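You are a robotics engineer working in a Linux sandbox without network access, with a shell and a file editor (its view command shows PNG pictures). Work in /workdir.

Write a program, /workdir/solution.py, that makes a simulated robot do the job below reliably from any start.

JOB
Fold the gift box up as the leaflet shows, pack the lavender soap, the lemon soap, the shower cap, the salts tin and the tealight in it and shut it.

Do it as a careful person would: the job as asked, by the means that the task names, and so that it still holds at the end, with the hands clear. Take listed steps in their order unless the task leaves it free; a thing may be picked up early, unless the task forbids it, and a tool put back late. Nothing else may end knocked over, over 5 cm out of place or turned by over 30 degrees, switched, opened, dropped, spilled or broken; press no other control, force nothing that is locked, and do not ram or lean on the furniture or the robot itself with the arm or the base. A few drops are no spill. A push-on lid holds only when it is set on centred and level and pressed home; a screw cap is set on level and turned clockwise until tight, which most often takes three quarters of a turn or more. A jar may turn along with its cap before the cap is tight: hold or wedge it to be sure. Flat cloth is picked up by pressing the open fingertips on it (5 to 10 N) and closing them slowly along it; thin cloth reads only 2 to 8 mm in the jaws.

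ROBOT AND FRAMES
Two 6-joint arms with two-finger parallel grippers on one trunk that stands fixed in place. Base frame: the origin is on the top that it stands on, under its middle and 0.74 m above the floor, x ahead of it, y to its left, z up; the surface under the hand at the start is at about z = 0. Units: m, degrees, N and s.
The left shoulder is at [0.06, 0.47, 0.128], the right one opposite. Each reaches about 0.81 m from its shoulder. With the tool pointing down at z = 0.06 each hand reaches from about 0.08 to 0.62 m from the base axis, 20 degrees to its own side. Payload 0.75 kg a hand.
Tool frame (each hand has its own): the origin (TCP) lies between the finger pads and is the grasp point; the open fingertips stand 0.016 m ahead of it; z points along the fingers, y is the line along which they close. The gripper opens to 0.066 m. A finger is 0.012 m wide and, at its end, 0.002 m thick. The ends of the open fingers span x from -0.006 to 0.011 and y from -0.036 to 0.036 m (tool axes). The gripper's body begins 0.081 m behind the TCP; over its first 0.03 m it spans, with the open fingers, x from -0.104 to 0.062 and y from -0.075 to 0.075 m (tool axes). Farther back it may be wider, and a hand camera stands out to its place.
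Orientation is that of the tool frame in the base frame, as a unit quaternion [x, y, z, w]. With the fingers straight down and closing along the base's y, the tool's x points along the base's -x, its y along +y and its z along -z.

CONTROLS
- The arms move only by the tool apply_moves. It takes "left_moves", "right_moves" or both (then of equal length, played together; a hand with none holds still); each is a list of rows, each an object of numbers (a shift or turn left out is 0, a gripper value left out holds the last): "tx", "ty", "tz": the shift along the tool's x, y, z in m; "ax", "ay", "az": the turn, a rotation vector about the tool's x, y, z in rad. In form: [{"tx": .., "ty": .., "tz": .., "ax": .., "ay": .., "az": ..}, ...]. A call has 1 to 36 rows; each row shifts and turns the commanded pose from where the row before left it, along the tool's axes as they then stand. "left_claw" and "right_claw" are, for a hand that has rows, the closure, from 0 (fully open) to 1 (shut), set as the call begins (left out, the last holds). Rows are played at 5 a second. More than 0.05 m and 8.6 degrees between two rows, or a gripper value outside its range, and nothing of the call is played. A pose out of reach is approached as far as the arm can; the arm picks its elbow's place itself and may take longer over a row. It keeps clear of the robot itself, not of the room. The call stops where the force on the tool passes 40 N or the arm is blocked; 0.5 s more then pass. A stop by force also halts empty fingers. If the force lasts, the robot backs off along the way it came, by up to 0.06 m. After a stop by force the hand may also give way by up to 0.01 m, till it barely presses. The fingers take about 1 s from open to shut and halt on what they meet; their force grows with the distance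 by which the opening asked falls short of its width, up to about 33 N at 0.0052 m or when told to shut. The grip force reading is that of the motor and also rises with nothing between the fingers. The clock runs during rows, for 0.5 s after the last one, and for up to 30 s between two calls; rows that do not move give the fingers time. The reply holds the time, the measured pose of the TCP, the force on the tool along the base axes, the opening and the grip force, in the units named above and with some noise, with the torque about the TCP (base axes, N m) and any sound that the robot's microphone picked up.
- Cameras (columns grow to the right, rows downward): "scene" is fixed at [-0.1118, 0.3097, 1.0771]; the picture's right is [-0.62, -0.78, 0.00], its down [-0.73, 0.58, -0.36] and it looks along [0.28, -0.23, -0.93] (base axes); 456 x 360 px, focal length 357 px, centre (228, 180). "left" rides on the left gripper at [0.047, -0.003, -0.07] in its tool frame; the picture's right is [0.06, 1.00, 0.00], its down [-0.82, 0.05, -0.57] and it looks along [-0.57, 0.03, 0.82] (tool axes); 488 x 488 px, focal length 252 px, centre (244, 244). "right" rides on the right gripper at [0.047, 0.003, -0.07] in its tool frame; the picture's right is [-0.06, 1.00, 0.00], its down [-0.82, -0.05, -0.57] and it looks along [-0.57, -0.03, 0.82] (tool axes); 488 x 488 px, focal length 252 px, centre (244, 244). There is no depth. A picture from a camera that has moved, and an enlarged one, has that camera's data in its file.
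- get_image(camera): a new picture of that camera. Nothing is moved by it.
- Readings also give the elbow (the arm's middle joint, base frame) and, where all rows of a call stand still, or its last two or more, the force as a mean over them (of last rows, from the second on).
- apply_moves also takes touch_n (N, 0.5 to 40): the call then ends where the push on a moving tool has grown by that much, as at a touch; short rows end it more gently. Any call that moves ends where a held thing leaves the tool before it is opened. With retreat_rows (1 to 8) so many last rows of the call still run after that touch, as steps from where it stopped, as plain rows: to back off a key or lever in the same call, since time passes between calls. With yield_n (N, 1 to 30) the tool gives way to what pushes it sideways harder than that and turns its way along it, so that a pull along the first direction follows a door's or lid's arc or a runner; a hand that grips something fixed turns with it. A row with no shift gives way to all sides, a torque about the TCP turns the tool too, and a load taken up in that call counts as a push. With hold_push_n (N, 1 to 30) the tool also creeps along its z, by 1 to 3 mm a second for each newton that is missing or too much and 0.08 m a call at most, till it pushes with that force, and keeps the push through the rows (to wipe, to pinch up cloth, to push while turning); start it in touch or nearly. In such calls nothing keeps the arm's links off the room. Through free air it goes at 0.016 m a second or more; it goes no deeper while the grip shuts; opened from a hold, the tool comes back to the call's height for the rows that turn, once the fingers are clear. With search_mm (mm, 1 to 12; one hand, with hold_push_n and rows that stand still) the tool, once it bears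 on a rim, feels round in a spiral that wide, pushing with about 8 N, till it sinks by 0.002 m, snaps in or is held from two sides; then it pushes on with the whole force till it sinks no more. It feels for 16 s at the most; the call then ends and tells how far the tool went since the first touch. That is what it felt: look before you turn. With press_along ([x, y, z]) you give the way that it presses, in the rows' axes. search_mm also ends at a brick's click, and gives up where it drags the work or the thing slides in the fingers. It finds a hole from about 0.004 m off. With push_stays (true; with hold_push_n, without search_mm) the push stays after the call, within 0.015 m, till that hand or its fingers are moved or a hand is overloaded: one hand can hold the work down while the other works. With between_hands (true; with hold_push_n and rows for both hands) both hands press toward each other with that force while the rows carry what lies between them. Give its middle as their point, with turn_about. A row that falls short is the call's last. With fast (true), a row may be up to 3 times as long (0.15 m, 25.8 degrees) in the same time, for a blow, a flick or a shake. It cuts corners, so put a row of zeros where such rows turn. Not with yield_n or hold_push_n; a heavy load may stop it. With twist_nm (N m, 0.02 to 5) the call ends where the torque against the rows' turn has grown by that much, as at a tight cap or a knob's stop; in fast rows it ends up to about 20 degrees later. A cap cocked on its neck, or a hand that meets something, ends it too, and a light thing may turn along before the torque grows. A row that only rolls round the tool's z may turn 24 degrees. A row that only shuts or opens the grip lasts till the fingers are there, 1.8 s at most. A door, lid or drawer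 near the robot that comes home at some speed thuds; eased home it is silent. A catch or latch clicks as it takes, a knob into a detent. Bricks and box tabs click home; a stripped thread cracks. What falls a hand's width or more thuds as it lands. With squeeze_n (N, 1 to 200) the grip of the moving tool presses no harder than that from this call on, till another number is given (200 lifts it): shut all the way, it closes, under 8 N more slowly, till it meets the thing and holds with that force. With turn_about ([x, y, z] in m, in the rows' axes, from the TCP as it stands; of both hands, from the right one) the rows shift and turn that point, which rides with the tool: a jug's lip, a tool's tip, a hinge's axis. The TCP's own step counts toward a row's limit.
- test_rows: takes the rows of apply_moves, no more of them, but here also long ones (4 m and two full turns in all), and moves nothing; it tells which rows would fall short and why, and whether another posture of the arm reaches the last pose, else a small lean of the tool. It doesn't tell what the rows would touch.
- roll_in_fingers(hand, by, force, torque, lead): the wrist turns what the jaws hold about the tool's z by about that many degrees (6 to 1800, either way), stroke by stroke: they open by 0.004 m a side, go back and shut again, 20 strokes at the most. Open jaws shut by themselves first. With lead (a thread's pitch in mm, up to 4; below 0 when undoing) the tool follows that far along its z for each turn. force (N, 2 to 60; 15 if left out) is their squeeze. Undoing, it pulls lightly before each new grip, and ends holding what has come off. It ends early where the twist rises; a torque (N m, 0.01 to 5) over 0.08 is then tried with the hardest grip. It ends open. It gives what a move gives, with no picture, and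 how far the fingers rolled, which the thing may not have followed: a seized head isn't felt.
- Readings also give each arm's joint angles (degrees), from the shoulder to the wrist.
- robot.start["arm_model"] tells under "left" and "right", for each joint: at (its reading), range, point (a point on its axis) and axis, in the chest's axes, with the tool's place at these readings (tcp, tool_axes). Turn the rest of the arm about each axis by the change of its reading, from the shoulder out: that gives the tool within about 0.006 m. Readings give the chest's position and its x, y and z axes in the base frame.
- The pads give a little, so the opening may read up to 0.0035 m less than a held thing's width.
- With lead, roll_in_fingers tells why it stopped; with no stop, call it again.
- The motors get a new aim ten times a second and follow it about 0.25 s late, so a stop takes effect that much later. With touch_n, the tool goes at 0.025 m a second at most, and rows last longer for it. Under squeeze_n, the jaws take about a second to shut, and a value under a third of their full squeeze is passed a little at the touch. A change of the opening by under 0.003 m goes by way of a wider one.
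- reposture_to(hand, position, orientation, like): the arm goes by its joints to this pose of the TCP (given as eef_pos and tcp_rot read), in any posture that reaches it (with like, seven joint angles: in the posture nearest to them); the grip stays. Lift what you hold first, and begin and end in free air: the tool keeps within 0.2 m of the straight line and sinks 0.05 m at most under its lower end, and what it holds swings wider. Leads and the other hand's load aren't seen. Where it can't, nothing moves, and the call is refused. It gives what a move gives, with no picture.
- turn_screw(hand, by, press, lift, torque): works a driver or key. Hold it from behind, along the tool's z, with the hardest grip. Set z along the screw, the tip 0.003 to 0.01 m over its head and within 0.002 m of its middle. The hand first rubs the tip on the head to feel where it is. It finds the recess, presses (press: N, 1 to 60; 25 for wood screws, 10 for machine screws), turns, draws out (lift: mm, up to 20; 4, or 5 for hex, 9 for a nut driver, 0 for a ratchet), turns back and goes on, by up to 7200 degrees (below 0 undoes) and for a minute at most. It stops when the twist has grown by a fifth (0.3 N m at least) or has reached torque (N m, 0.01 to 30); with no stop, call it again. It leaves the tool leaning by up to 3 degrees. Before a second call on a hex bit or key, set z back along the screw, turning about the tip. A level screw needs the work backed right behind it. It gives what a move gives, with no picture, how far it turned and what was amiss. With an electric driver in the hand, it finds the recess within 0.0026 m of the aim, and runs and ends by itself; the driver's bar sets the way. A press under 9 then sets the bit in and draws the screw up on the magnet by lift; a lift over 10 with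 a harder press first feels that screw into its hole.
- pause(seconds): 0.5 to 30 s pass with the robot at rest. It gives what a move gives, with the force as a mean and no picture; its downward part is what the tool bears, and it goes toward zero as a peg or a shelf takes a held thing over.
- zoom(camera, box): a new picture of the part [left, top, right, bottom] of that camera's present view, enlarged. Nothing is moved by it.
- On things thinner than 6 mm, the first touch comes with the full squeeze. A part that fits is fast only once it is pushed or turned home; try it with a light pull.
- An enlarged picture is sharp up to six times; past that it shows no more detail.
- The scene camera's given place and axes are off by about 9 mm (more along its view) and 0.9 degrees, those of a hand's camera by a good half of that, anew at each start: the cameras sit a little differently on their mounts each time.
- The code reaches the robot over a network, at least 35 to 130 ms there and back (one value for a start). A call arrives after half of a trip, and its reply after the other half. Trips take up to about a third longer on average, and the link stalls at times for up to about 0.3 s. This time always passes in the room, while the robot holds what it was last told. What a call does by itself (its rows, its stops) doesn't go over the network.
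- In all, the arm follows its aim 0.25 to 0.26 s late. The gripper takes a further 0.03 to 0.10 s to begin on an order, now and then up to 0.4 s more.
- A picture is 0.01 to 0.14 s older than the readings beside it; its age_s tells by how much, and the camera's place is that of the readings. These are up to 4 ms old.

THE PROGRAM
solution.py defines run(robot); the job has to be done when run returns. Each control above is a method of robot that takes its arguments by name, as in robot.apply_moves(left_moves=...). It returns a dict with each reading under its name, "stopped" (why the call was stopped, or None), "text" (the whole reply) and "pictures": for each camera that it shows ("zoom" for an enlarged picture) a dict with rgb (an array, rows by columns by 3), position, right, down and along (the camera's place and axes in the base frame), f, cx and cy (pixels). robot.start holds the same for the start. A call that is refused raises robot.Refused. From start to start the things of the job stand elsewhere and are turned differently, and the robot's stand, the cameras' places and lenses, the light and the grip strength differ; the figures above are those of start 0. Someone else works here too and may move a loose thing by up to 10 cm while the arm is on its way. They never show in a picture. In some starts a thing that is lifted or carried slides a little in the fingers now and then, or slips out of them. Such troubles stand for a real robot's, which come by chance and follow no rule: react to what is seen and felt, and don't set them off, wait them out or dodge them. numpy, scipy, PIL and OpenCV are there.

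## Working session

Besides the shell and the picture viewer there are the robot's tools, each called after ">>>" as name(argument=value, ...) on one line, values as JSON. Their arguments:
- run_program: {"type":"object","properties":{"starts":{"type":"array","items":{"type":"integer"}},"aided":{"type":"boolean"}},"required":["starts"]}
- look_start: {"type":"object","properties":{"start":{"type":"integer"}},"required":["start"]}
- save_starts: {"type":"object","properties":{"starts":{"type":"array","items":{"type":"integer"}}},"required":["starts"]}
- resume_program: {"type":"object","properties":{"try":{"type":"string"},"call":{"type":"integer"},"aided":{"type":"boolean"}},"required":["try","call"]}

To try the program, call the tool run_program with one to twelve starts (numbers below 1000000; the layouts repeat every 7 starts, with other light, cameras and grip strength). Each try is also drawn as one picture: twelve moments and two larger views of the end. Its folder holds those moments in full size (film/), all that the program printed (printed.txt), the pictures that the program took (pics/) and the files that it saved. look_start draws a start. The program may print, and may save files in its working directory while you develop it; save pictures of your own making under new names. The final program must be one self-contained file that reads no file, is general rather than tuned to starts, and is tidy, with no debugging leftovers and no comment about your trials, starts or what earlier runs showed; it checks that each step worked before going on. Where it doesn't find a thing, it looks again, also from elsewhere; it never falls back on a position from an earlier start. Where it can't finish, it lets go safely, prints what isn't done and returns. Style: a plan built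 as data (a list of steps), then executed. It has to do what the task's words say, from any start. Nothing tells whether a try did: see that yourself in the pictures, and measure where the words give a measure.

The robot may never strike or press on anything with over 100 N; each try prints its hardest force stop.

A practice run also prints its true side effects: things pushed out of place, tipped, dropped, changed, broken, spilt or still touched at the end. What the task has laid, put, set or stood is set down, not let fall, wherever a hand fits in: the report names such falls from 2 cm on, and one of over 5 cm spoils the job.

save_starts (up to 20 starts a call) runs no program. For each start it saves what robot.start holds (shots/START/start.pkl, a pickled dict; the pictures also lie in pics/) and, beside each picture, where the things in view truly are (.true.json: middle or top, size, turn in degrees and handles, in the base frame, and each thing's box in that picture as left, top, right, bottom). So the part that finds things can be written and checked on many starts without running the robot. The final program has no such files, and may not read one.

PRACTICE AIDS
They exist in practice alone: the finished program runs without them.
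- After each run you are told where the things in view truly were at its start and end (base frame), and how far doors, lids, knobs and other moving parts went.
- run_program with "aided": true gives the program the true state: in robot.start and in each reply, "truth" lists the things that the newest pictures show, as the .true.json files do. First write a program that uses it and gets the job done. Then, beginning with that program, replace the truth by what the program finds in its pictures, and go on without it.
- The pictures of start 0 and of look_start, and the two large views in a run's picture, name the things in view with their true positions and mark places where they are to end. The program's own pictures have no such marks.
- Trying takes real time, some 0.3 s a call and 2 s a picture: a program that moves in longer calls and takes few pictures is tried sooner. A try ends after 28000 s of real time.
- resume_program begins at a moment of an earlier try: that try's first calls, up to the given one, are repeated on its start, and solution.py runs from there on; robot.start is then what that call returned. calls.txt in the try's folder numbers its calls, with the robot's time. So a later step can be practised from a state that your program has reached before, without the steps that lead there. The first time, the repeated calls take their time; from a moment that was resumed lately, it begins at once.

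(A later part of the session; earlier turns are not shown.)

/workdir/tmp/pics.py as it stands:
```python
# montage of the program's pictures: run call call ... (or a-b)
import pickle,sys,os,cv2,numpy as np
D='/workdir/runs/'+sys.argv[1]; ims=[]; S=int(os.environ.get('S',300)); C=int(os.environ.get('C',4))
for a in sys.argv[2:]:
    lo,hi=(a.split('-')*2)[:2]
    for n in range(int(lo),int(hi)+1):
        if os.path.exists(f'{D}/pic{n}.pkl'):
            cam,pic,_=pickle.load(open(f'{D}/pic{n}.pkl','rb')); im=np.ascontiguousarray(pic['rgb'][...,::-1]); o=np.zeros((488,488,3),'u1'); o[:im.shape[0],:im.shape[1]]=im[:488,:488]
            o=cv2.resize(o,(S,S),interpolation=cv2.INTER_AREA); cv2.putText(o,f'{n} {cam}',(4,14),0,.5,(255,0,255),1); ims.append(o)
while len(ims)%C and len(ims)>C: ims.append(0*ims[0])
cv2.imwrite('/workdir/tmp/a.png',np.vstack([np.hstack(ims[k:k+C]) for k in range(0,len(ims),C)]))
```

```bash
cd /workdir && awk '/STEP raise the back/,0' runs/089_start41/log.txt | cut -c1-190 | head -60; S=400 C=3 python3 tmp/pics.py 089_start41 485-506
```

```text
STEP raise the back wall and shut the lid 467
 * 468 scene x1 0.96 box 192 -51 1 e(3 -1 1.2) 0s
  469 l t1068 at 98 207 64 err 0 1.2 0.3 F 1 0 -1 w26.2     
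  470 r t1072 at -36 -31 53 err 0.9 -1.1 -2.7 F -1 -3 0 w0.0     
 * 471 left x1 0.86 box 191 -52 1 e(2 -2 0.9) 0s
PART back crease_back 471 t1072 real1415 left box 191 -52 1 e(2 -2 0.9)
  472 r t1074 at -37 -29 30 err 0.8 0.8 -0.4 F 0 2 1 w0.0     
  473 r t1075 at -36 -30 20 err 1 -0.5 -0.6 F -1 -1 9 w0.0 s0    
  474 r t1076 at -37 -30 20 err 0.9 -0.7 -0.5 F -1 1 9 w0.0 s0    
  475 l t1078 at 98 207 30 err 0.8 0.8 1.5 F 1 0 1 w26.2     
  476 l t1080 at 97 206 29 err -0.3 0.3 -0.3 F 1 -2 1 w1.9     
  477 l t1084 at 99 125 113 err 1.5 0.7 -2.7 F 0 2 -6 w1.9     
  477 r t1084 at -36 -30 21 err 1.2 -0.9 -0.5 F 0 -1 16 w0.0 s0    
  479 l t1090 at 96 180 78 err -1.5 -2.9 1.8 F -1 -4 -1 w1.9     
  480 l t1091 at 97 185 77 err -0.2 1.7 0.5 F -1 0 0 w25.8     
  481 l t1093 at 97 170 137 err -0.6 -0.7 0.5 F -1 2 -2 w25.8     
 * 482 left x1 0.91 box 191 -52 1 e(2 -3 0.9) 1s
RESULT back 20.8~1.3 0.0 lid=-0(-0.0) OK
 * 483 scene x1 0.95 box 189 -51 1 e(0 -2 0.9) 0s
  484 r t1097 at -35 -31 56 err 0.5 -0.1 -0.3 F 0 2 -1 w0.0 s0    
  485 l t1103 at 35 346 125 err 0.3 -0.1 -1.5 F 3 -1 1 w0.0     
  486 r t1110 at -36 -30 57 err 1 0.8 -1.1 F 1 3 0 w0.0     
 * 487 left x1 0.94 box 190 -49 1 e(1 0 1.2) 0s
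PART lid raise_lid 487 t1110 real1461 left box 190 -49 1 e(1 0 1.2)
  488 r t1112 at -37 -29 32 err 0.1 1.6 -0.5 F 0 2 1 w0.0     
  489 r t1113 at -37 -32 21 err 0.4 -1.3 -1.8 F -1 1 4 w0.0 s0    
  490 r t1114 at -37 -33 21 err 0.7 -2.2 -1.8 F 1 1 7 w0.0 s0    
  491 l t1117 at 36 300 71 err 1 1.1 0 F 2 2 -1 w0.0     
  491 r t1117 at -37 -33 21 err 0.9 -1.8 -2 F 0 -1 8 w0.0 s0    
  492 l t1121 at 36 65 188 err 0.6 0.8 2.4 F 0 1 1 w0.0     
  493 r t1124 at 37 -109 70 err 2 2 1 F 3 1 1 w0.0 s0    
  494 r t1125 at 36 -109 70 err 1.4 1.8 1.4 F 1 1 0 w65.9 s0    
 * 496 right x2 0.78 box 188 -56 -0 e(0 2 1.0) back=89~1(90.5) lid=90~1(9.7) 4s
  497 r t1132 at 40 -102 70 err 0.9 1.3 1 F 0 0 0 w0.4 s0    
  498 r t1134 at 39 -99 34 err 3.5 0.6 0 F -2 -3 0 w0.4 s0    
  499 l t1136 at 36 -5 117 err 0.6 1.3 3.6 F -1 1 1 w0.0     
  501 l t1146 at 35 245 165 err -0.4 1.2 -1.2 F 1 -1 -2 w0.0     
  502 r t1147 at 35 -109 69 err 0.4 1.5 -0.5 F 1 1 -1 w0.4 s0    
  503 r t1149 at 36 -109 70 err 1 1.6 0.8 F 0 -1 -1 w65.6 s0    
 * 504 right x1 0.91 box 187 -55 1 e(-1 -3 0.8) back=86~1() lid=94~1(30.3) 1s
  505 r t1153 at 37 -110 71 err 2.1 2.1 1.9 F 1 1 0 w0.1 s0    
RESULT lid 93.5~0.7 30.3 back=86(90.5) OK
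!!! The box is folded, packed and shut.
  506 r t1155 at 33 -111 138 err -1.5 1.2 -1 F 0 1 -2 w0.1 s0    
  507 l t1160 at 122 522 263 err 0.6 -0.5 0.6 F 1 1 0 w0.0     
  508 r t1165 at 107 -413 263 err -2.3 3.6 0.9 F 1 0 0 w0.1     
```

View /workdir/tmp/a.png

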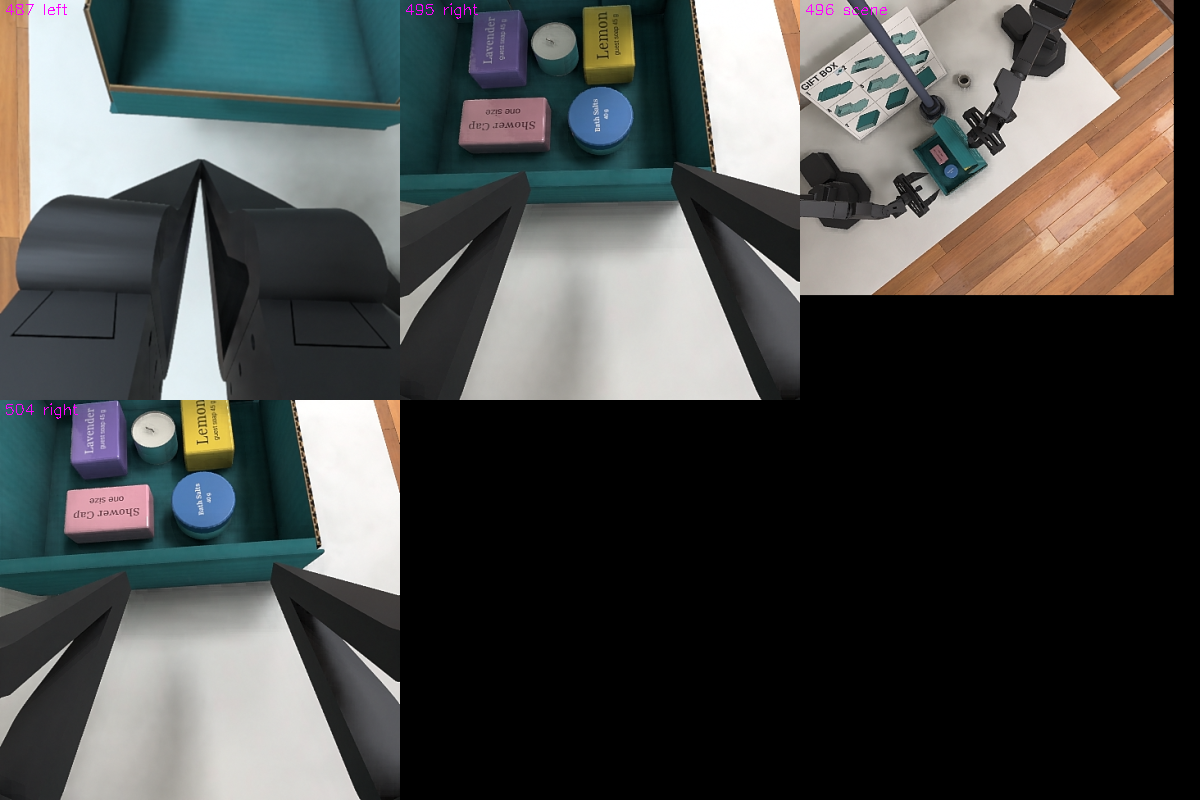

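```bash
cd /workdir && sed -n '/how the card looks/,$p' src/view.py; cat src/card.py | head -60; sed -n '/^def lid_pose/,$p' src/jobs.py
```

```text
# ---------------------------------------------------------------- how the card looks
def make_faces():
    """For each plate the planes that bound it, and which of them are printed teal rather than cut."""
    planes, printed = np.zeros((len(PLATES), 9, 4), "f4"), np.ones((len(PLATES), 9), bool)
    planes[:] = (0, 0, -1, 0)
    planes[:, 0] = (0, 0, 1, -CARD)
    for k, (_, outline) in enumerate(PLATES):
        for j, (a, b, normal) in enumerate(sides(outline), 2):
            planes[k, j] = (*normal, 0, -normal @ a)
            printed[k, j] = any(inside(other, (a + b) / 2 + 0.0005 * normal) for _, other in PLATES)
    return planes, printed


PLANES, PRINTED = make_faces()
OWNER = np.array([NAMES.index(name) for name, _ in PLATES])
RIMS = np.array([(OWNER[k], x, y, z, dx, dy, 0) for k, (_, outline) in enumerate(PLATES)
                 for x, y, dx, dy in along_sides(outline, 0.007) for z in (0, CARD)])


def lineage(name):
    return [name] + lineage(PANELS[name][0]) if name else []


MOVED_BY = np.array([[hinge in lineage(name) for hinge in HINGES] for name in NAMES])


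def cast(places, origin, rays):
    """For each ray, how far it goes till it meets the card, and whether it meets a teal face."""
    planes = (PLANES @ np.linalg.inv(places[OWNER])).astype("f4")
    height, rate = planes @ np.float32([*origin, 1]), planes[..., :3] @ np.float32(rays.T)
    way = -height[..., None] / np.where(np.abs(rate) < 1e-9, np.float32(1e-9), rate)
    entries = np.where(rate < 0, way, np.float32(0))
    entry = entries.max(1)
    entry[(entry >= np.where(rate < 0, np.float32(9), way).min(1)) | (entry == 0)] = np.inf
    plate, each = entry.argmin(0), np.arange(len(rays))
    distance = entry[plate, each]
    return distance, PRINTED[plate, entries[plate, :, each].argmax(1)] & np.isfinite(distance)


def rim_points(places, rims):
    T = places[rims[:, 0].astype(int)]
    return np.einsum("nij,nj->ni", T[:, :3, :3], rims[:, 1:4]) + T[:, :3, 3], np.einsum("nij,nj->ni", T[:, :3, :3], rims[:, 4:])


def visible_rims(view, places):
    """The pieces of the card's edges where teal ends in this view, turned so that their normals point away from it."""
    uv, normals = view.normals(*rim_points(places, RIMS))
    seen = np.flatnonzero(sample(view.clear, uv + vec(-3.5, 3.5)[:, None, None] * normals).min(0) > 0.9)
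    probes = uv[seen] + vec(-1, 1, -2.6, 2.6)[:, None, None] * normals[seen]
    distance, teal = (a.reshape(4, -1) for a in cast(places, view.pose[:3, 3], view.rays(probes).reshape(-1, 3)))
    own = (rim_points(places, RIMS[seen])[0] - view.pose[:3, 3]) @ view.pose[:3, 2]
    good = (teal[0] != teal[1]) & (teal[:2] == teal[2:]).all(0) & (distance.min(0) > own - 0.02)
    rims = RIMS[seen[good]]
    rims[teal[1, good], 4:] *= -1
    return rims


# ---------------------------------------------------------------- the blank
# Box frame: origin under the middle of the floor panel, +y toward the lid, z up.
CARD = 0.003
HX, HY, WALL = 0.1015, 0.0915, 0.053
EAR_Y, TOP_Y, INNER_Y, LID_Y, FLAP_Y, WING_X = 0.0885, 0.1445, 0.151, 0.145, 0.3175, 0.0975


def make_panels():
    """name: (parent, point on the crease, crease axis, outline); folding up turns about the axis."""
    def both(half):
        return [(x, y) for x, y in half] + [(-x, y) for x, y in half[::-1]]
    panels = {
        "floor": (None, None, None, both([(HX, -HY), (HX, HY)])),
        "front": ("floor", (0, -HY), (-1, 0), both([(0.1028, -TOP_Y), (0.1028, -HY)])),
        "top": ("front", (0, -TOP_Y), (-1, 0), both([(0.0988, -INNER_Y), (0.0988, -TOP_Y)])),
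        "inner": ("top", (0, -INNER_Y), (-1, 0), both([(0.097, -0.2025), (0.0988, -INNER_Y)])),
        "back": ("floor", (0, HY), (1, 0), both([(HX, HY), (HX, LID_Y)])),
        "lid": ("back", (0, LID_Y), (1, 0), both([(WING_X, LID_Y), (WING_X, FLAP_Y)])),
        "flap": ("lid", (0, FLAP_Y), (1, 0), both([(0.0917, FLAP_Y), (0.0802, 0.3615)])),
    }
    for s, tag in ((1, "+"), (-1, "-")):
        def put(points, t=1):
            return [(s * x, t * y) for x, y in points][::s * t]
        panels["side" + tag] = ("floor", (s * HX, 0), (0, -s),
                                put([(HX, -EAR_Y), (0.1544, -EAR_Y), (0.1544, EAR_Y), (HX, EAR_Y)]))
        ear = [(0.1043, EAR_Y), (0.1524, EAR_Y), (0.1524, 0.1283), (0.1428, 0.1483), (0.1043, 0.1483)]
        panels["front ear" + tag] = ("side" + tag, (0, -EAR_Y), (-1, 0), put(ear, -1))
        panels["back ear" + tag] = ("side" + tag, (0, EAR_Y), (1, 0), put(ear))
        panels["wing" + tag] = ("lid", (s * WING_X, 0), (0, -s),
                                put([(WING_X, 0.1515), (0.110, 0.1555), (0.1215, 0.166), (0.132, 0.181),
                                     (0.1419, 0.200), (0.1419, 0.2925), (WING_X, 0.309)]))
    return panels


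PANELS = make_panels()
NAMES = list(PANELS)
HINGES = NAMES[1:]
TABS = [[(s * 0.039, -0.2025), (s * 0.040, -0.2055), (s * 0.072, -0.2055), (s * 0.073, -0.2025)][::s] for s in (1, -1)]
PLATES = [(name, PANELS[name][3]) for name in NAMES] + [("inner", tab) for tab in TABS]


def frames(angles):
    """For each panel the pose that takes its flat coordinates into the box frame."""
    out = {"floor": np.eye(4)}
    for name, (parent, point, axis, _) in PANELS.items():
        if parent:
            R, pivot = expm(np.radians(angles.get(name, 0.0)) * vec(*axis, 0)), vec(*point, CARD / 2)
            out[name] = out[parent] @ pose(pivot - R @ pivot, R)
    return out


def sides(outline):
    """Both ends and the outward normal of each side of an outline that runs anticlockwise."""
    ends = zip(np.array(outline), np.roll(outline, -1, 0))
    return [(a, b, unit(vec(b[1] - a[1], a[0] - b[0]))) for a, b in ends]


def inside(outline, xy):
def lid_pose(way, back, lid, down=0):
    """Shut fingertips on the lid's outer face: near its end, or so many percent of the way down to its crease."""
    radius = FLAP_Y - LID_Y - np.interp(back + lid, (0, 40, 90, 135, 150), (0.01, 0.016, 0.03, 0.04, 0.05))
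    return poke(way, on_lid(way, back, lid, radius * (1 - down / 100)), 1)


def raising(cell):
    """The stops on the way up; a lid whose crease is bent already gives way, so the fingers go down it and push the back wall."""
    back, lid = cell.angles["back"], cell.angles["lid"]
    if lid < 14:
        return [(back, lid, 0), (50, max(lid, 0), 0), (90, max(lid, 0), 0), (90, 15, 0)]
    return [(back, lid, 0), (max(back, 36), 38, 0), (max(back, 42), 36, 100), (92, 25, 105), (90, 25, 0)]


def hook_pose(way, back, lid):
    """An open hand with one fingertip on the lid, near its crease, and the other behind the back wall."""
    point = on_lid(way, back, lid, HOOK / sin(max(lid, 65)))
    return aim(point, leaning(Y, 40), way.roll * Y, (0.003, -way.roll * OPEN / 2, TIP))


def stop_pose(way, off=0.001):
    """Fingertips in front of the front wall, to keep the box from sliding."""
    return poke(way, vec(way.x, -HY - CARD / 2 - off, 0.04), -1)


def flap_pose(way, lid, flap, off=0.0):
    """Fingertips on the outer face of the lid's flap."""
    return poke(way, apply(frames({"back": 90, "lid": lid, "flap": flap})["flap"], (way.x, FLAP_Y + 0.022, -off)), -1)


def press_pose(way, point):
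    return poke(way, point + 0.0135 * vec(0, cos(way.tilt) / 2, sin(way.tilt)), -1)


def guards(cell):
    """Ways for the helping hand to stand in front of the box, clear of the lid as that swings over, and their costs."""
    lid = np.concatenate([card_points(shape, ["lid", "flap"]) for shape in lid_shapes(cell, *[(90, a) for a in range(20, 70, 5)])])
    ways = [Way(*way) for way in itertools.product(LINES, (38, 45, 52), (1, -1))]
    return [(way, (way.roll < 0) + abs(way.tilt - 42) / 20) for way in ways if point_gap(hand_balls(stop_pose(way), 0), lid) > 0.003]


def raise_job(cell, fold):
    (start, *stops), works = raising(cell), []
    start, pairs = (max(start[0], 14 - start[1]), start[1]), stops + [(90, 40), (90, fold.top), (36, 22)]
    for x, (tilt, roll) in itertools.product(LINES, ((30, 1), (38, 1), (38, -1))):
        way = Way(x, tilt, roll)
        keys = [pose(shift) @ lid_pose(way, *start) for shift in ((0, 0.048, 0.02), (0, 0.04, -0.018))]
        works.append(Option(keys + [lid_pose(way, *pair) for pair in pairs], 5 * abs(x) + 0.1 * (1 - roll), x, way=way))
    holds = [Option([press_pose(way._replace(tilt=tilt), top), raised(stop_pose(way, 0.012), 0.035), stop_pose(way)], cost, way.x, way=way)
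             for way, cost in guards(cell) for top in item_tops(cell) for tilt in (26, way.tilt)]
    return Job(Part(works, [0] * (2 + len(pairs))), Part(holds, [0] * 3), lid_shapes(cell, start, *[stop[:2] for stop in stops]),
               ((slice(-3), slice(2)), (slice(-4, None), slice(2, 4))))


def tuck_job(cell, fold):
    start = (cell.angles["back"], cell.angles["lid"]) if cell.angles["back"] > RAISED else (45, 33)
    pairs = [start, (90, 65), (90, 90)]
    works = [Option([pose(0.06 * Y) @ hook_pose(way, *start)] + [hook_pose(way, *pair) for pair in pairs], 5 * abs(way.x), way.x, way=way)
             for way in (Way(x, 40, roll) for x in LINES for roll in (1, -1))]
    holds = [Option([stop_pose(way, 0.012), flap_pose(way, 65, 60, 0.025), flap_pose(way, 80, 112), press_pose(way, on_lid(way, 90, 90, 0.15))],
                    cost, way.x, way=way) for way, cost in guards(cell)]
    return Job(Part(works, [OPEN] * 4), Part(holds, [0] * 4), lid_shapes(cell, *pairs[:2]), ((slice(None), slice(None)),))
```

```bash
cd /workdir && cat tmp/knock.py; for s in 34 35 37 36 40 42; do echo "== $s"; awk '/STEP raise the back/,0' runs/089_start$s/log.txt | grep "PART\|RESULT\|KNOCK\|!!!\|\* \|stopped\|SLIDE" | cut -c1-150 | head -$([ $s -lt 36 ] && echo 36 || echo 24); done
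```

```text
_raise=raise_lid; KN=[0]
def raise_lid(team,fold):
    _raise(team,fold); c=team.cell
    if not KN[0] and int(c.robot.start['pictures']['scene']['rgb'].sum())%2:
        KN[0]=1; say('KNOCK'); g=team.hold.way._replace(tilt=30)
        team.lead([pose((0,0.1,0.08))@lid_pose(team.work.way,36,22)])
        team.guide([poke(g,vec(0,y,z),-1) for y,z in ((-0.11,0.11),(-0.08,0.14),(-0.04,0.15),(0,0.15),(0.04,0.15),(0.08,0.15),(0.12,0.15),(0.15,0.145),(0.18,0.14),(0.2,0.13),(0.215,0.115))])
        team.guide([poke(g,vec(0,y,z),-1) for y,z in ((0.19,0.14),(0.15,0.16),(0.11,0.17),(0.07,0.17))])
        c.expect(back=(14,12),lid=(30,10))
PLAN[-1].parts[1].action=raise_lid
== 34
 * 466 scene x1 0.92 box 191 -51 1 e(4 -1 1.0) 0s
 * 469 left x1 0.95 box 189 -51 1 e(2 -1 1.0) 0s
PART back crease_back 469 t1067 real1434 left box 189 -51 1 e(2 -1 1.0)
 * 480 left x1 0.94 box 188 -51 1 e(1 -2 0.8) wing+=91~1(89.8) 2s
RESULT back 19.9~1.2 0.0 lid=0(-0.0) OK
 * 481 scene x1 0.94 box 191 -50 1 e(4 -1 1.1) 0s
 * 485 left x1 0.94 box 191 -48 1 e(4 2 1.1) 0s
PART lid raise_lid 485 t1106 real1481 left box 191 -48 1 e(4 2 1.1)
 * 494 right x2 0.87 box 189 -60 -0 e(3 1 1.9) lid=20~10(8.3) 4s
 * 502 right x1 0.84 box 189 -56 0 e(3 1 1.0) 0s
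KNOCK
 * 509 left x1 0.96 box 190 -56 -0 e(4 1 0.9) back=31~1(31.1) lid=23~1(21.9) 2s
RESULT lid 22.7~1.2 21.9 back=31(31.1) NOT DONE
 * 510 scene x1 0.93 box 190 -57 -0 e(4 0 0.9) 0s
 * 513 left x1 0.94 box 190 -56 -0 e(4 1 0.9) 0s
PART lid raise_lid 513 t1175 real1570 left box 190 -56 -0 e(4 1 0.9)
  518 l t1187 at 13 141 64 err 12.5 98.9 -111.9 F 0 6 10 w0.9  stopped in row 21 (left hand): the force on the tool passed its limit at 40 N (the read
!!! raise the back wall and shut the lid: stopped in row 21 (left hand): the force on the tool passed its limit at 40 N (the readings are from after t
 * 523 left x1 0.94 box 187 -79 -3 e(2 9 1.4) back=8~1(13.0) lid=40~2(32.0) 2s
RESULT lid 39.8~1.8 32.0 back=8(13.0) NOT DONE
 * 524 scene x1 0.95 box 189 -87 -3 e(4 1 1.3) lid=38~3(32.0) 0s
 * 527 left x1 0.95 box 189 -87 -3 e(4 1 1.2) lid=35~1(32.0) 0s
PART lid raise_lid 527 t1213 real1617 left box 189 -87 -3 e(4 1 1.2)
 * 537 right x2 0.88 box 167 -105 -16 e(3 0 1.8) lid=17~8(58.8) 7s
!!! raise the back wall and shut the lid: a pose was out of reach
 * 544 right x1 0.96 box 168 -104 -17 e(4 1 1.3) back=14~2(10.1) lid=26~2(31.4) 2s
RESULT lid 26.4~2.0 31.4 back=14(10.1) NOT DONE
 * 545 scene x1 0.92 box 167 -105 -17 e(3 0 1.2) 0s
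 * 548 right x2 0.90 box 167 -104 -17 e(3 1 1.1) 1s
  550 r t1277 at 2 1 22 err 2.3 0.6 15.8 F 2 -2 6 w13.7 s-7 stopped in row 3 (right hand): the force on the tool passed its limit at 51 N (the reading
!!! raise the back wall and shut the lid: stopped in row 3 (right hand): the force on the tool passed its limit at 51 N (the readings are from after t
 * 552 scene x1 0.92 box 165 -99 -17 e(3 1 0.6) 0s
 * 555 right x2 0.90 box 165 -99 -17 e(3 1 0.6) 1s
  557 r t1287 at 0 3 22 err 0.1 2.4 16.3 F 1 -3 7 w0.0 s-7 stopped in row 3 (right hand): the force on the tool passed its limit at 50 N (the readings
!!! raise the back wall and shut the lid: stopped in row 3 (right hand): the force on the tool passed its limit at 50 N (the readings are from after t
 * 559 scene x1 0.91 box 165 -98 -18 e(3 2 0.4) 0s
== 35
 * 570 scene x1 0.98 box 175 62 172 e(2 0 0.1) 0s
 * 575 left x2 0.92 box 174 62 172 e(1 0 0.2) 1s
SLIDE to 167 53 178
 * 580 scene x1 0.95 box 176 52 176 e(2 -1 0.1) 0s
SLIDE to 176 50 180
 * 582 scene x1 0.89 box 180 52 179 e(2 0 0.7) 0s
 * 585 left x2 0.83 box 180 51 179 e(2 0 0.7) 1s
 * 588 right x1 0.90 box 180 50 179 e(2 -1 0.7) 0s
PART back crease_back 588 t1284 real1624 right box 180 50 179 e(2 -1 0.7)
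 * 600 right x2 0.80 box 179 51 179 e(1 0 0.5) wing-=95~0(89.8) 3s
 * 604 right x1 0.95 box 182 52 178 e(4 1 0.5) wing-=95~0(89.8) 2s
RESULT back 21.3~1.2 20.0 lid=-2(-1.1) OK
 * 605 scene x1 0.95 box 180 51 179 e(2 0 0.5) wing-=95~3(89.8) 0s
 * 608 right x1 0.93 box 181 51 178 e(3 0 0.2) 0s
PART lid raise_lid 608 t1334 real1685 right box 181 51 178 e(3 0 0.2)
 * 616 left x1 0.85 box 180 56 179 e(3 -3 0.2) back=85~10(90.5) lid=20~10(10.1) 1s
 * 624 left x1 0.84 box 180 53 179 e(4 -3 0.8) 1s
KNOCK
 * 631 right x1 0.93 box 178 53 179 e(2 -3 0.7) back=28~3(30.8) lid=26~4(21.2) 3s
 * 633 right x1 0.97 box 180 55 179 e(4 -1 0.6) back=32~2(30.8) lid=21~2(21.2) 0s
RESULT lid 20.9~2.0 21.2 back=32(30.8) NOT DONE
 * 634 scene x1 0.97 box 178 56 179 e(2 0 1.0) 1s
 * 638 right x1 0.90 box 180 57 179 e(4 1 0.8) 0s
PART lid raise_lid 638 t1417 real1777 right box 180 57 179 e(4 1 0.8)
 * 648 left x2 0.95 box 196 125 174 e(1 -1 0.1) back=19~8() lid=77~8(90.6) wing-=90~1(81.1) 8s
!!! raise the back wall and shut the lid: the back wall has not come up
 * 653 left x1 0.95 box 198 126 174 e(4 0 -0.0) back=7~2() lid=47~3(43.4) wing+=104~1(99.4) back ear-=57~1(56.2) wing-=90~1(81.1) 6s
RESULT lid 47.5~2.8 43.4 back=7(30.8) NOT DONE
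 * 654 scene x1 0.94 box 198 126 173 e(4 0 -0.9) wing-=90~3(81.1) 1s
 * 657 right x1 0.94 box 199 126 174 e(5 0 -0.2) lid=44~1(43.4) wing+=100~1() wing-=82~1(81.1) 0s
PART lid raise_lid 657 t1478 real1850 right box 199 126 174 e(5 0 -0.2)
  663 r t1495 at -48 86 102 err -12.6 43.5 -73.6 F -2 -1 2 w0.0  stopped in row 6 (right hand): the force on the tool passed its limit at 40 N (the re
!!! raise the back wall and shut the lid: stopped in row 6 (right hand): the force on the tool passed its limit at 40 N (the readings are from after t
 * 669 right x2 0.94 box 179 172 173 e(2 0 0.4) back=10~4(6.9) back ear+=90~3(96.7) 16s
 * 671 right x1 0.94 box 180 172 173 e(3 0 0.4) lid=50~1(49.8) back ear+=90~3(96.7) 0s
RESULT lid 49.9~1.1 49.8 back=7(6.9) NOT DONE
== 37
 * 629 scene x1 0.97 box 174 49 173 e(0 3 0.7) 0s
 * 633 left x2 0.91 box 174 50 173 e(0 4 0.8) 1s
SLIDE to 164 50 180
 * 638 scene x1 0.91 box 178 51 177 e(-1 5 0.6) 0s
SLIDE to 164 50 180
 * 642 left x2 0.89 box 171 50 178 e(-1 5 0.7) 2s
 * 645 right x1 0.94 box 171 50 178 e(-1 5 0.6) 1s
PART back crease_back 645 t1409 real1824 right box 171 50 178 e(-1 5 0.6)
 * 656 right x1 0.93 box 171 49 177 e(0 4 0.3) wing-=92~1(89.8) 4s
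RESULT back 21.4~1.6 0.0 lid=-0(-0.0) OK
 * 657 scene x1 0.96 box 170 50 177 e(-1 5 0.2) 0s
 * 662 right x1 0.94 box 171 47 177 e(0 2 -0.1) 0s
PART lid raise_lid 662 t1454 real1865 right box 171 47 177 e(0 2 -0.1)
 * 670 left x1 0.88 box 172 48 177 e(1 2 0.3) back=85~10(90.5) lid=20~10(13.1) 2s
 * 678 left x1 0.88 box 172 44 177 e(1 1 -0.0) 1s
KNOCK
 * 685 right x1 0.95 box 171 45 177 e(0 2 -0.2) back=31~2(31.1) lid=23~3(21.4) 2s
RESULT lid 22.5~2.6 21.4 back=31(31.1) NOT DONE
 * 686 scene x1 0.96 box 171 46 177 e(0 3 0.2) 0s
 * 690 right x1 0.93 box 171 45 177 e(0 2 -0.0) 0s
PART lid raise_lid 690 t1533 real1931 right box 171 45 177 e(0 2 -0.0)
  695 r t1546 at 4 131 66 err 4.2 89.8 -110.5 F 0 1 5 w0.1  stopped in row 22 (right hand): the force on the tool passed its limit at 41 N (the readin
!!! raise the back wall and shut the lid: stopped in row 22 (right hand): the force on the tool passed its limit at 41 N (the readings are from after 
 * 702 right x2 0.97 box 183 87 174 e(-1 3 -0.1) back=14~2(11.9) lid=32~2(33.5) 25s
== 36
 * 533 scene x1 0.89 box 192 -26 0 e(0 -4 0.1) 0s
 * 536 left x1 0.95 box 191 -26 0 e(-1 -4 0.4) 0s
PART back crease_back 536 t1172 real1496 left box 191 -26 0 e(-1 -4 0.4)
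 * 547 left x1 0.95 box 189 -26 1 e(-2 -5 -0.3) wing+=90~1(89.5) 3s
RESULT back 19.0~2.1 0.0 lid=-0(-0.0) OK
 * 548 scene x1 0.85 box 190 -26 1 e(-1 -5 -0.4) 0s
 * 552 left x1 0.91 box 190 -25 1 e(-1 -4 0.0) 0s
PART lid raise_lid 552 t1212 real1549 left box 190 -25 1 e(-1 -4 0.0)
 * 560 right x1 0.85 box 192 -28 -0 e(0 -2 -0.2) back=85~10(90.5) lid=20~10(12.7) 1s
 * 568 right x1 0.81 box 192 -26 -0 e(0 -2 -0.1) 1s
KNOCK
 * 575 left x1 0.89 box 191 -26 0 e(-1 -2 0.2) back=30~3(31.0) lid=24~4(21.9) 2s
RESULT lid 23.5~3.5 21.9 back=30(31.0) NOT DONE
 * 576 scene x1 0.90 box 192 -28 -0 e(0 -4 -0.1) 0s
 * 579 left x1 0.84 box 192 -27 0 e(0 -3 0.2) 0s
PART lid raise_lid 579 t1276 real1622 left box 192 -27 0 e(0 -3 0.2)
 * 588 right x1 0.83 box 192 -26 -0 e(0 -2 -0.2) lid=20~10(40.1) 1s
 * 596 right x1 0.84 box 192 -22 0 e(0 -2 -0.7) 0s
 * 600 left x1 0.98 box 190 -24 0 e(-2 -4 -0.5) 2s
RESULT lid 32.8~1.1 32.6 back=47(46.8) OK
 * 601 scene x1 0.89 box 193 -23 0 e(1 -3 -0.9) 0s
 * 604 left x1 0.88 box 191 -23 -0 e(-1 -3 -1.0) back=44~2(46.8) 0s
PART lid tuck_lid 604 t1344 real1704 left box 191 -23 -0 e(-1 -3 -1.0)
 * 609 right x1 0.89 box 192 -20 1 e(0 -1 -0.3) lid=61~2(61.3) 1s
== 40
 * 569 scene x1 0.92 box 183 51 166 e(-1 2 -0.4) 0s
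 * 573 left x1 0.92 box 185 49 166 e(1 0 -0.4) 0s
SLIDE to 176 50 172
 * 578 scene x1 0.87 box 188 49 168 e(0 0 0.3) 0s
SLIDE to 164 50 180
 * 580 scene x1 0.93 box 190 51 171 e(0 2 0.4) 0s
 * 582 left x1 0.87 box 191 48 172 e(1 0 0.5) 0s
 * 587 left x2 0.88 box 191 50 171 e(1 2 0.4) 1s
SLIDE to 172 50 175
 * 592 scene x1 0.91 box 178 50 172 e(0 2 0.1) 0s
SLIDE to 164 50 180
 * 594 scene x1 0.91 box 182 52 177 e(-1 2 -0.2) 0s
 * 596 left x1 0.72 box 184 50 177 e(1 0 0.2) 0s
 * 599 right x1 0.92 box 183 50 177 e(0 0 -0.4) 0s
PART back crease_back 599 t1352 real1730 right box 183 50 177 e(0 0 -0.4)
 * 610 right x1 0.88 box 182 52 176 e(0 2 -0.0) wing-=91~0(89.5) 2s
RESULT back 21.1~2.4 0.0 lid=-0(-1.0) OK
 * 611 scene x1 0.94 box 182 53 176 e(0 3 -0.0) 0s
 * 616 right x1 0.93 box 183 51 176 e(1 1 0.4) 0s
PART lid raise_lid 616 t1395 real1784 right box 183 51 176 e(1 1 0.4)
 * 624 left x1 0.90 box 183 50 176 e(1 0 0.2) back=85~10(90.5) lid=20~10(13.8) 1s
 * 632 left x1 0.90 box 182 49 176 e(1 0 0.0) 2s
KNOCK
 * 639 right x1 0.94 box 182 49 176 e(1 0 0.3) back=27~3(30.9) lid=28~4(22.0) 2s
== 42
 * 526 scene x1 0.95 box 173 56 172 e(3 0 0.2) 0s
 * 530 left x2 0.94 box 174 56 172 e(4 0 0.2) 1s
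SLIDE to 164 50 180
 * 535 scene x1 0.97 box 177 51 177 e(4 0 -0.1) 0s
SLIDE to 164 50 180
 * 538 left x1 0.70 box 172 50 179 e(2 -1 1.9) 0s
 * 541 right x1 0.80 box 174 52 177 e(4 1 0.1) 0s
PART back crease_back 541 t1205 real1567 right box 174 52 177 e(4 1 0.1)
 * 552 right x1 0.87 box 174 52 177 e(5 3 0.5) 1s
RESULT back 20.0~2.3 20.7 lid=1(-0.9) OK
 * 553 scene x1 0.97 box 172 50 176 e(3 1 0.5) 0s
 * 557 right x1 0.93 box 172 50 176 e(3 1 0.2) 0s
PART lid raise_lid 557 t1242 real1608 right box 172 50 176 e(3 1 0.2)
 * 565 left x1 0.86 box 171 50 176 e(1 -2 0.3) back=85~10(90.5) lid=20~10(11.8) 1s
 * 573 left x1 0.87 box 171 50 176 e(2 -1 0.5) lid=33~10(27.8) 1s
KNOCK
 * 580 right x1 0.87 box 173 51 177 e(4 0 0.5) back=29~1(30.8) lid=23~1(20.5) back ear-=88~2(90.0) 2s
RESULT lid 22.8~1.2 20.5 back=29(30.8) NOT DONE
 * 581 scene x1 0.96 box 173 51 176 e(4 0 0.4) 0s
 * 584 right x1 0.91 box 173 51 176 e(4 0 0.4) 0s
PART lid raise_lid 584 t1308 real1681 right box 173 51 176 e(4 0 0.4)
 * 593 left x1 0.87 box 172 50 177 e(3 -1 0.5) back=85~10(79.0) lid=20~10(37.8) 1s
 * 601 left x1 0.87 box 172 48 176 e(3 -2 0.3) 1s
 * 605 right x1 0.98 box 174 50 176 e(5 0 0.4) 2s
```

```bash
cd /workdir && sed -n '/^  511 /,/^  523 /p;' runs/089_start34/log.txt | cut -c1-130 | head -24; sed -n '/^  577 /,/^  589 /p;' runs/089_start36/log.txt | cut -c1-130 | head -16; sed -n '/^def poke/,/^def lid_pose/p;/^def on_lid/,/^$/p' src/jobs.py; grep -n "RAISED\|HOOK" src/jobs.py | head -3; grep "^518\|^ *518" runs/089_start34/calls.txt | cut -c1-400; S=400 C=3 python3 tmp/pics.py 089_start34 509 513 519-524
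```

```text
  511 l t1169 at 1 285 200 err 0.9 0 -0.7 F 1 -2 1 w11.8     
  512 r t1175 at -42 -29 62 err -3.2 1.4 3.7 F 0 1 0 w0.0     
 * 513 left x1 0.94 box 190 -56 -0 e(4 1 0.9) 0s
PART lid raise_lid 513 t1175 real1570 left box 190 -56 -0 e(4 1 0.9)
  514 r t1177 at -40 -29 33 err -1.5 0.7 1.2 F 0 1 2 w0.0     
  515 r t1178 at -39 -31 21 err -0.5 -1.1 -2.1 F -1 0 3 w0.0 s-1    
  516 r t1180 at -39 -32 21 err -0.6 -1.5 -2.1 F -1 1 5 w0.0 s-1    
  517 l t1182 at 0 239 147 err 0.3 1.5 0.6 F 1 -1 -1 w0.9     
  517 r t1182 at -39 -32 21 err -0.3 -1.5 -2.2 F 0 2 5 w0.0 s-1    
  518 l t1187 at 13 141 64 err 12.5 98.9 -111.9 F 0 6 10 w0.9  stopped in row 21 (left hand): the force on the tool passed its lim
!!! raise the back wall and shut the lid: stopped in row 21 (left hand): the force on the tool passed its limit at 40 N (the readi
  519 l t1189 at 13 142 135 err -0.5 1.5 0.9 F 0 -1 -1 w0.9     
  520 r t1192 at -40 -32 86 err -1 0.3 -4.8 F 0 1 -1 w0.0 s-1    
PEEK lid
  521 r t1198 at 114 -415 258 err 1.3 -1.6 -4.1 F 0 0 -2 w0.0     
  522 l t1202 at 58 249 227 err -0.7 1.5 2.1 F 0 0 -1 w66.0     
 * 523 left x1 0.94 box 187 -79 -3 e(2 9 1.4) back=8~1(13.0) lid=40~2(32.0) 2s
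RESULT lid 39.8~1.8 32.0 back=8(13.0) NOT DONE
 * 524 scene x1 0.95 box 189 -87 -3 e(4 1 1.3) lid=38~3(32.0) 0s
  525 l t1207 at 35 306 171 err -0.1 -0.8 -1.3 F 2 -2 0 w0.0     
  526 r t1213 at -41 -30 58 err -2.8 0.6 0 F 1 -2 0 w0.0     
 * 527 left x1 0.95 box 189 -87 -3 e(4 1 1.2) lid=35~1(32.0) 0s
PART lid raise_lid 527 t1213 real1617 left box 189 -87 -3 e(4 1 1.2)
  528 r t1215 at -41 -29 32 err -2.5 1.7 0.2 F -1 -1 1 w0.0     
  577 l t1270 at 36 286 198 err 0.8 0.5 -1.3 F -1 0 0 w21.6     
  578 r t1276 at -38 -30 60 err -0.1 2.4 1.5 F 1 1 1 w0.0     
 * 579 left x1 0.84 box 192 -27 0 e(0 -3 0.2) 0s
PART lid raise_lid 579 t1276 real1622 left box 192 -27 0 e(0 -3 0.2)
  580 r t1278 at -39 -31 33 err -0.7 1.2 0.8 F -1 0 0 w0.0     
  581 r t1280 at -38 -33 20 err 0.1 -0.2 -2.7 F 0 0 1 w0.0 s-1    
  582 r t1281 at -38 -34 20 err -0.3 -1.3 -3 F 1 3 9 w0.0 s-1    
  583 l t1283 at 34 237 147 err -0.5 0.2 1.1 F 0 0 -2 w0.0     
  583 r t1283 at -38 -34 20 err -0.2 -1.3 -3.2 F 1 -1 12 w0.0 s-1    
  585 l t1294 at 35 42 177 err -0.4 0.7 2.6 F -1 2 -2 w0.0     
  586 r t1297 at 35 -108 66 err -0.3 2.8 -3 F 1 2 -2 w0.0 s-1    
  587 r t1299 at 34 -109 66 err -0.8 2 -2.8 F 0 0 -1 w65.7 s-1    
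 * 588 right x1 0.83 box 192 -26 -0 e(0 -2 -0.2) lid=20~10(40.1) 1s
  589 r t1301 at 36 -110 67 err 0.5 2 -2.1 F 2 1 -2 w0.0 s-1    
def poke(way, point, end):
    """Shut fingers that lean toward the box's front or back end (-1, 1), the leading corner of their tips on a point."""
    return aim(point, leaning(end * Y, way.tilt), -end * way.roll * X, (0.0085 if way.roll > 0 else -0.005, 0, TIP))


def on_lid(way, back, lid, radius):
def on_lid(way, back, lid, radius):
    return apply(frames({"back": back, "lid": lid})["lid"], (way.x, LID_Y + radius, 0))
    return apply(frames({"back": back, "lid": lid})["lid"], (way.x, LID_Y + radius, 0))



def lid_pose(way, back, lid, down=0):
222:LINES, HOOK, RAISED = (0, 0.035, -0.035), 0.048, 33
279:    point = on_lid(way, back, lid, HOOK / sin(max(lid, 65)))
318:    start = (cell.angles["back"], cell.angles["lid"]) if cell.angles["back"] > RAISED else (45, 33)
518 1187.0 s apply_moves
```

View /workdir/tmp/a.png

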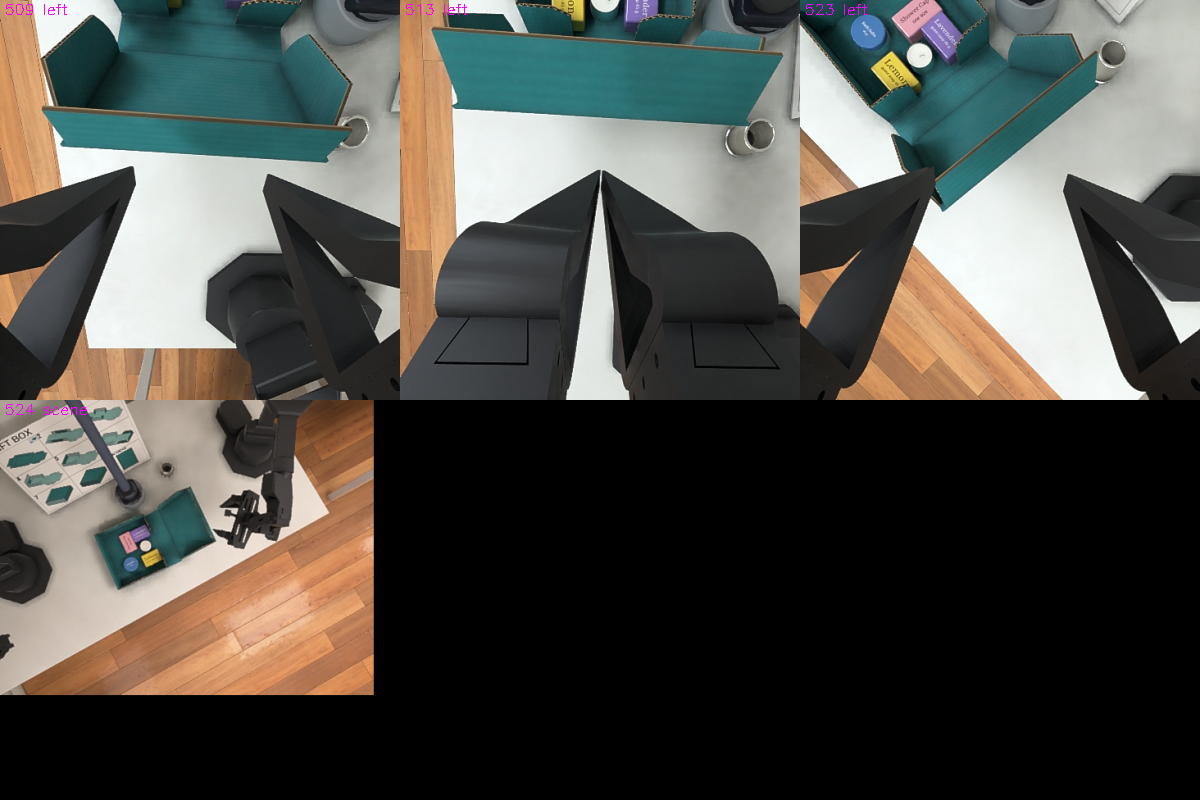

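```bash
cd /workdir && for d in runs/089_*; do awk -v d=${d#runs/089_start} '/KNOCK/{exit} /!!!/{print d": "substr($0,1,140)}' $d/log.txt | uniq -c | head -8; done; grep -n "61 N" -B14 -A12 runs/089_start36/log.txt | cut -c1-150 | head -44
```

```text
      2 19: !!! fold the lid's wings and flap up: no free way for the left hand
      1 19: !!! fold the lid's wings and flap up: a pose was out of reach
     17 19: !!! pack the five items: the salts tin is not to be found
      1 19: !!! Stopped (it did not work in 14 more tries). Not done: pack the five items; see that wings and flap still stand; raise the back wall and 
      1 26: !!! turn the four ears in: stopped in row 8 (right hand): the held thing left the tool; the commanded pose is now the measured one
      2 26: !!! fold the lid's wings and flap up: no free way for the left hand
      1 26: !!! The box is folded, packed and shut.
      1 33: !!! The box is folded, packed and shut.
      1 35: !!! stand the front wall up and roll it over: stopped in row 2 (left hand): the held thing left the tool; the commanded pose is now the meas
      1 36: !!! stand the front wall up and roll it over: stopped in row 3 (right hand): the force on the tool passed its limit at 61 N (the readings ar
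      1 36: !!! stand the front wall up and roll it over: a pose was out of reach
      1 38: !!! fold the lid's wings and flap up: the flap does not come up
      1 38: !!! pack the five items: stopped in row 16 (left hand): the held thing left the tool; the commanded pose is now the measured one
      3 38: !!! pack the five items: the tealight does not stay put
      2 38: !!! pack the five items: the tealight is not to be found
      1 38: !!! pack the five items: a pose was out of reach
      8 38: !!! pack the five items: no way to get at the tealight
      1 38: !!! Stopped (it did not work in 14 more tries). Not done: pack the five items; see that wings and flap still stand; raise the back wall and 
      1 39: !!! The box is folded, packed and shut.
      1 41: !!! The box is folded, packed and shut.
301-  271 r t606 at 1 -181 125 err -0.8 1.6 0.5 F 0 1 -1 w56.0     
302-  273 l t616 at 1 54 38 err 1 -0.8 -3.2 F 1 -4 -1 w0.0     
303- * 274 right x1 0.91 box 191 -74 -1 e(0 -1 -0.7) 0s
304-PART front roll_front 274 t616 real871 right box 191 -74 -1 e(0 -1 -0.7)
305-  275 l t618 at 1 55 16 err 0.8 -0.4 0.7 F -1 1 1 w0.0     
306-  276 l t619 at -1 57 2 err -0.5 1.5 -3.8 F 0 -2 1 w0.0 s-1    
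307-  277 l t620 at -1 58 2 err -0.5 2.6 -4.3 F 0 -2 5 w0.0 s-1    
308-  278 r t622 at 6 -165 58 err 3.4 2.6 3 F 0 1 1 w56.0     
309-  279 r t624 at 3 -111 51 err 1.1 -0.1 1.2 F -2 -1 0 w56.0     
310-  279 l t624 at 0 57 2 err -0.4 1.6 -4.2 F 0 -3 9 w0.0 s-1    
311-  280 r t627 at 4 -70 49 err 1.9 -0.5 1.1 F -2 -3 2 w56.2     
312-  281 r t628 at 4 -72 53 err 1.7 0.7 2.9 F 1 -2 2 w45.8     
313-  282 r t630 at 4 -71 52 err 1.4 2.3 8.9 F -2 -2 8 w40.0     
314-  283 r t632 at 4 -70 53 err 1.8 5 19 F -2 -6 20 w35.0     
315:  284 r t633 at 4 -67 53 err 1.6 10.2 45.1 F 0 -2 5 w29.7  stopped in row 3 (right hand): the force on the tool passed its limit at 61 N (the read
316:!!! stand the front wall up and roll it over: stopped in row 3 (right hand): the force on the tool passed its limit at 61 N (the readings are from
317-  285 l t636 at -2 56 79 err -1.9 -0.9 6.3 F 1 -2 -2 w0.0 s-1    
318-  286 r t638 at 2 -67 127 err -2.1 0.4 4.2 F -1 -1 -2 w28.2     
319-PEEK front
320-  287 l t644 at 103 543 260 err -1.5 -1.2 -2.1 F 0 0 -1 w0.0     
321-  288 r t648 at 45 -107 171 err -1.1 1.4 5 F -2 -2 -1 w66.2     
322- * 290 right x2 0.96 box 191 -22 -1 e(0 0 0.2) top=51~4(54.6) inner=5~5(1.5) 17s
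323-RESULT front 50.2~0.9 50.6 top=51(54.6) inner=5(1.5) NOT DONE
324- * 291 scene x1 0.94 box 191 -22 -1 e(0 0 0.2) 1s
325-GRASP lavender soap left to -150 390
326-  292 l t670 at 73 392 70 err 0.1 -5.6 3 F -2 0 0 w66.0     
327- * sees True 0.98 lav(-3 -1 0 0)
328-  294 l t672 at 74 397 36 err 0.3 -4 -1.4 F 1 -2 0 w66.0     
```

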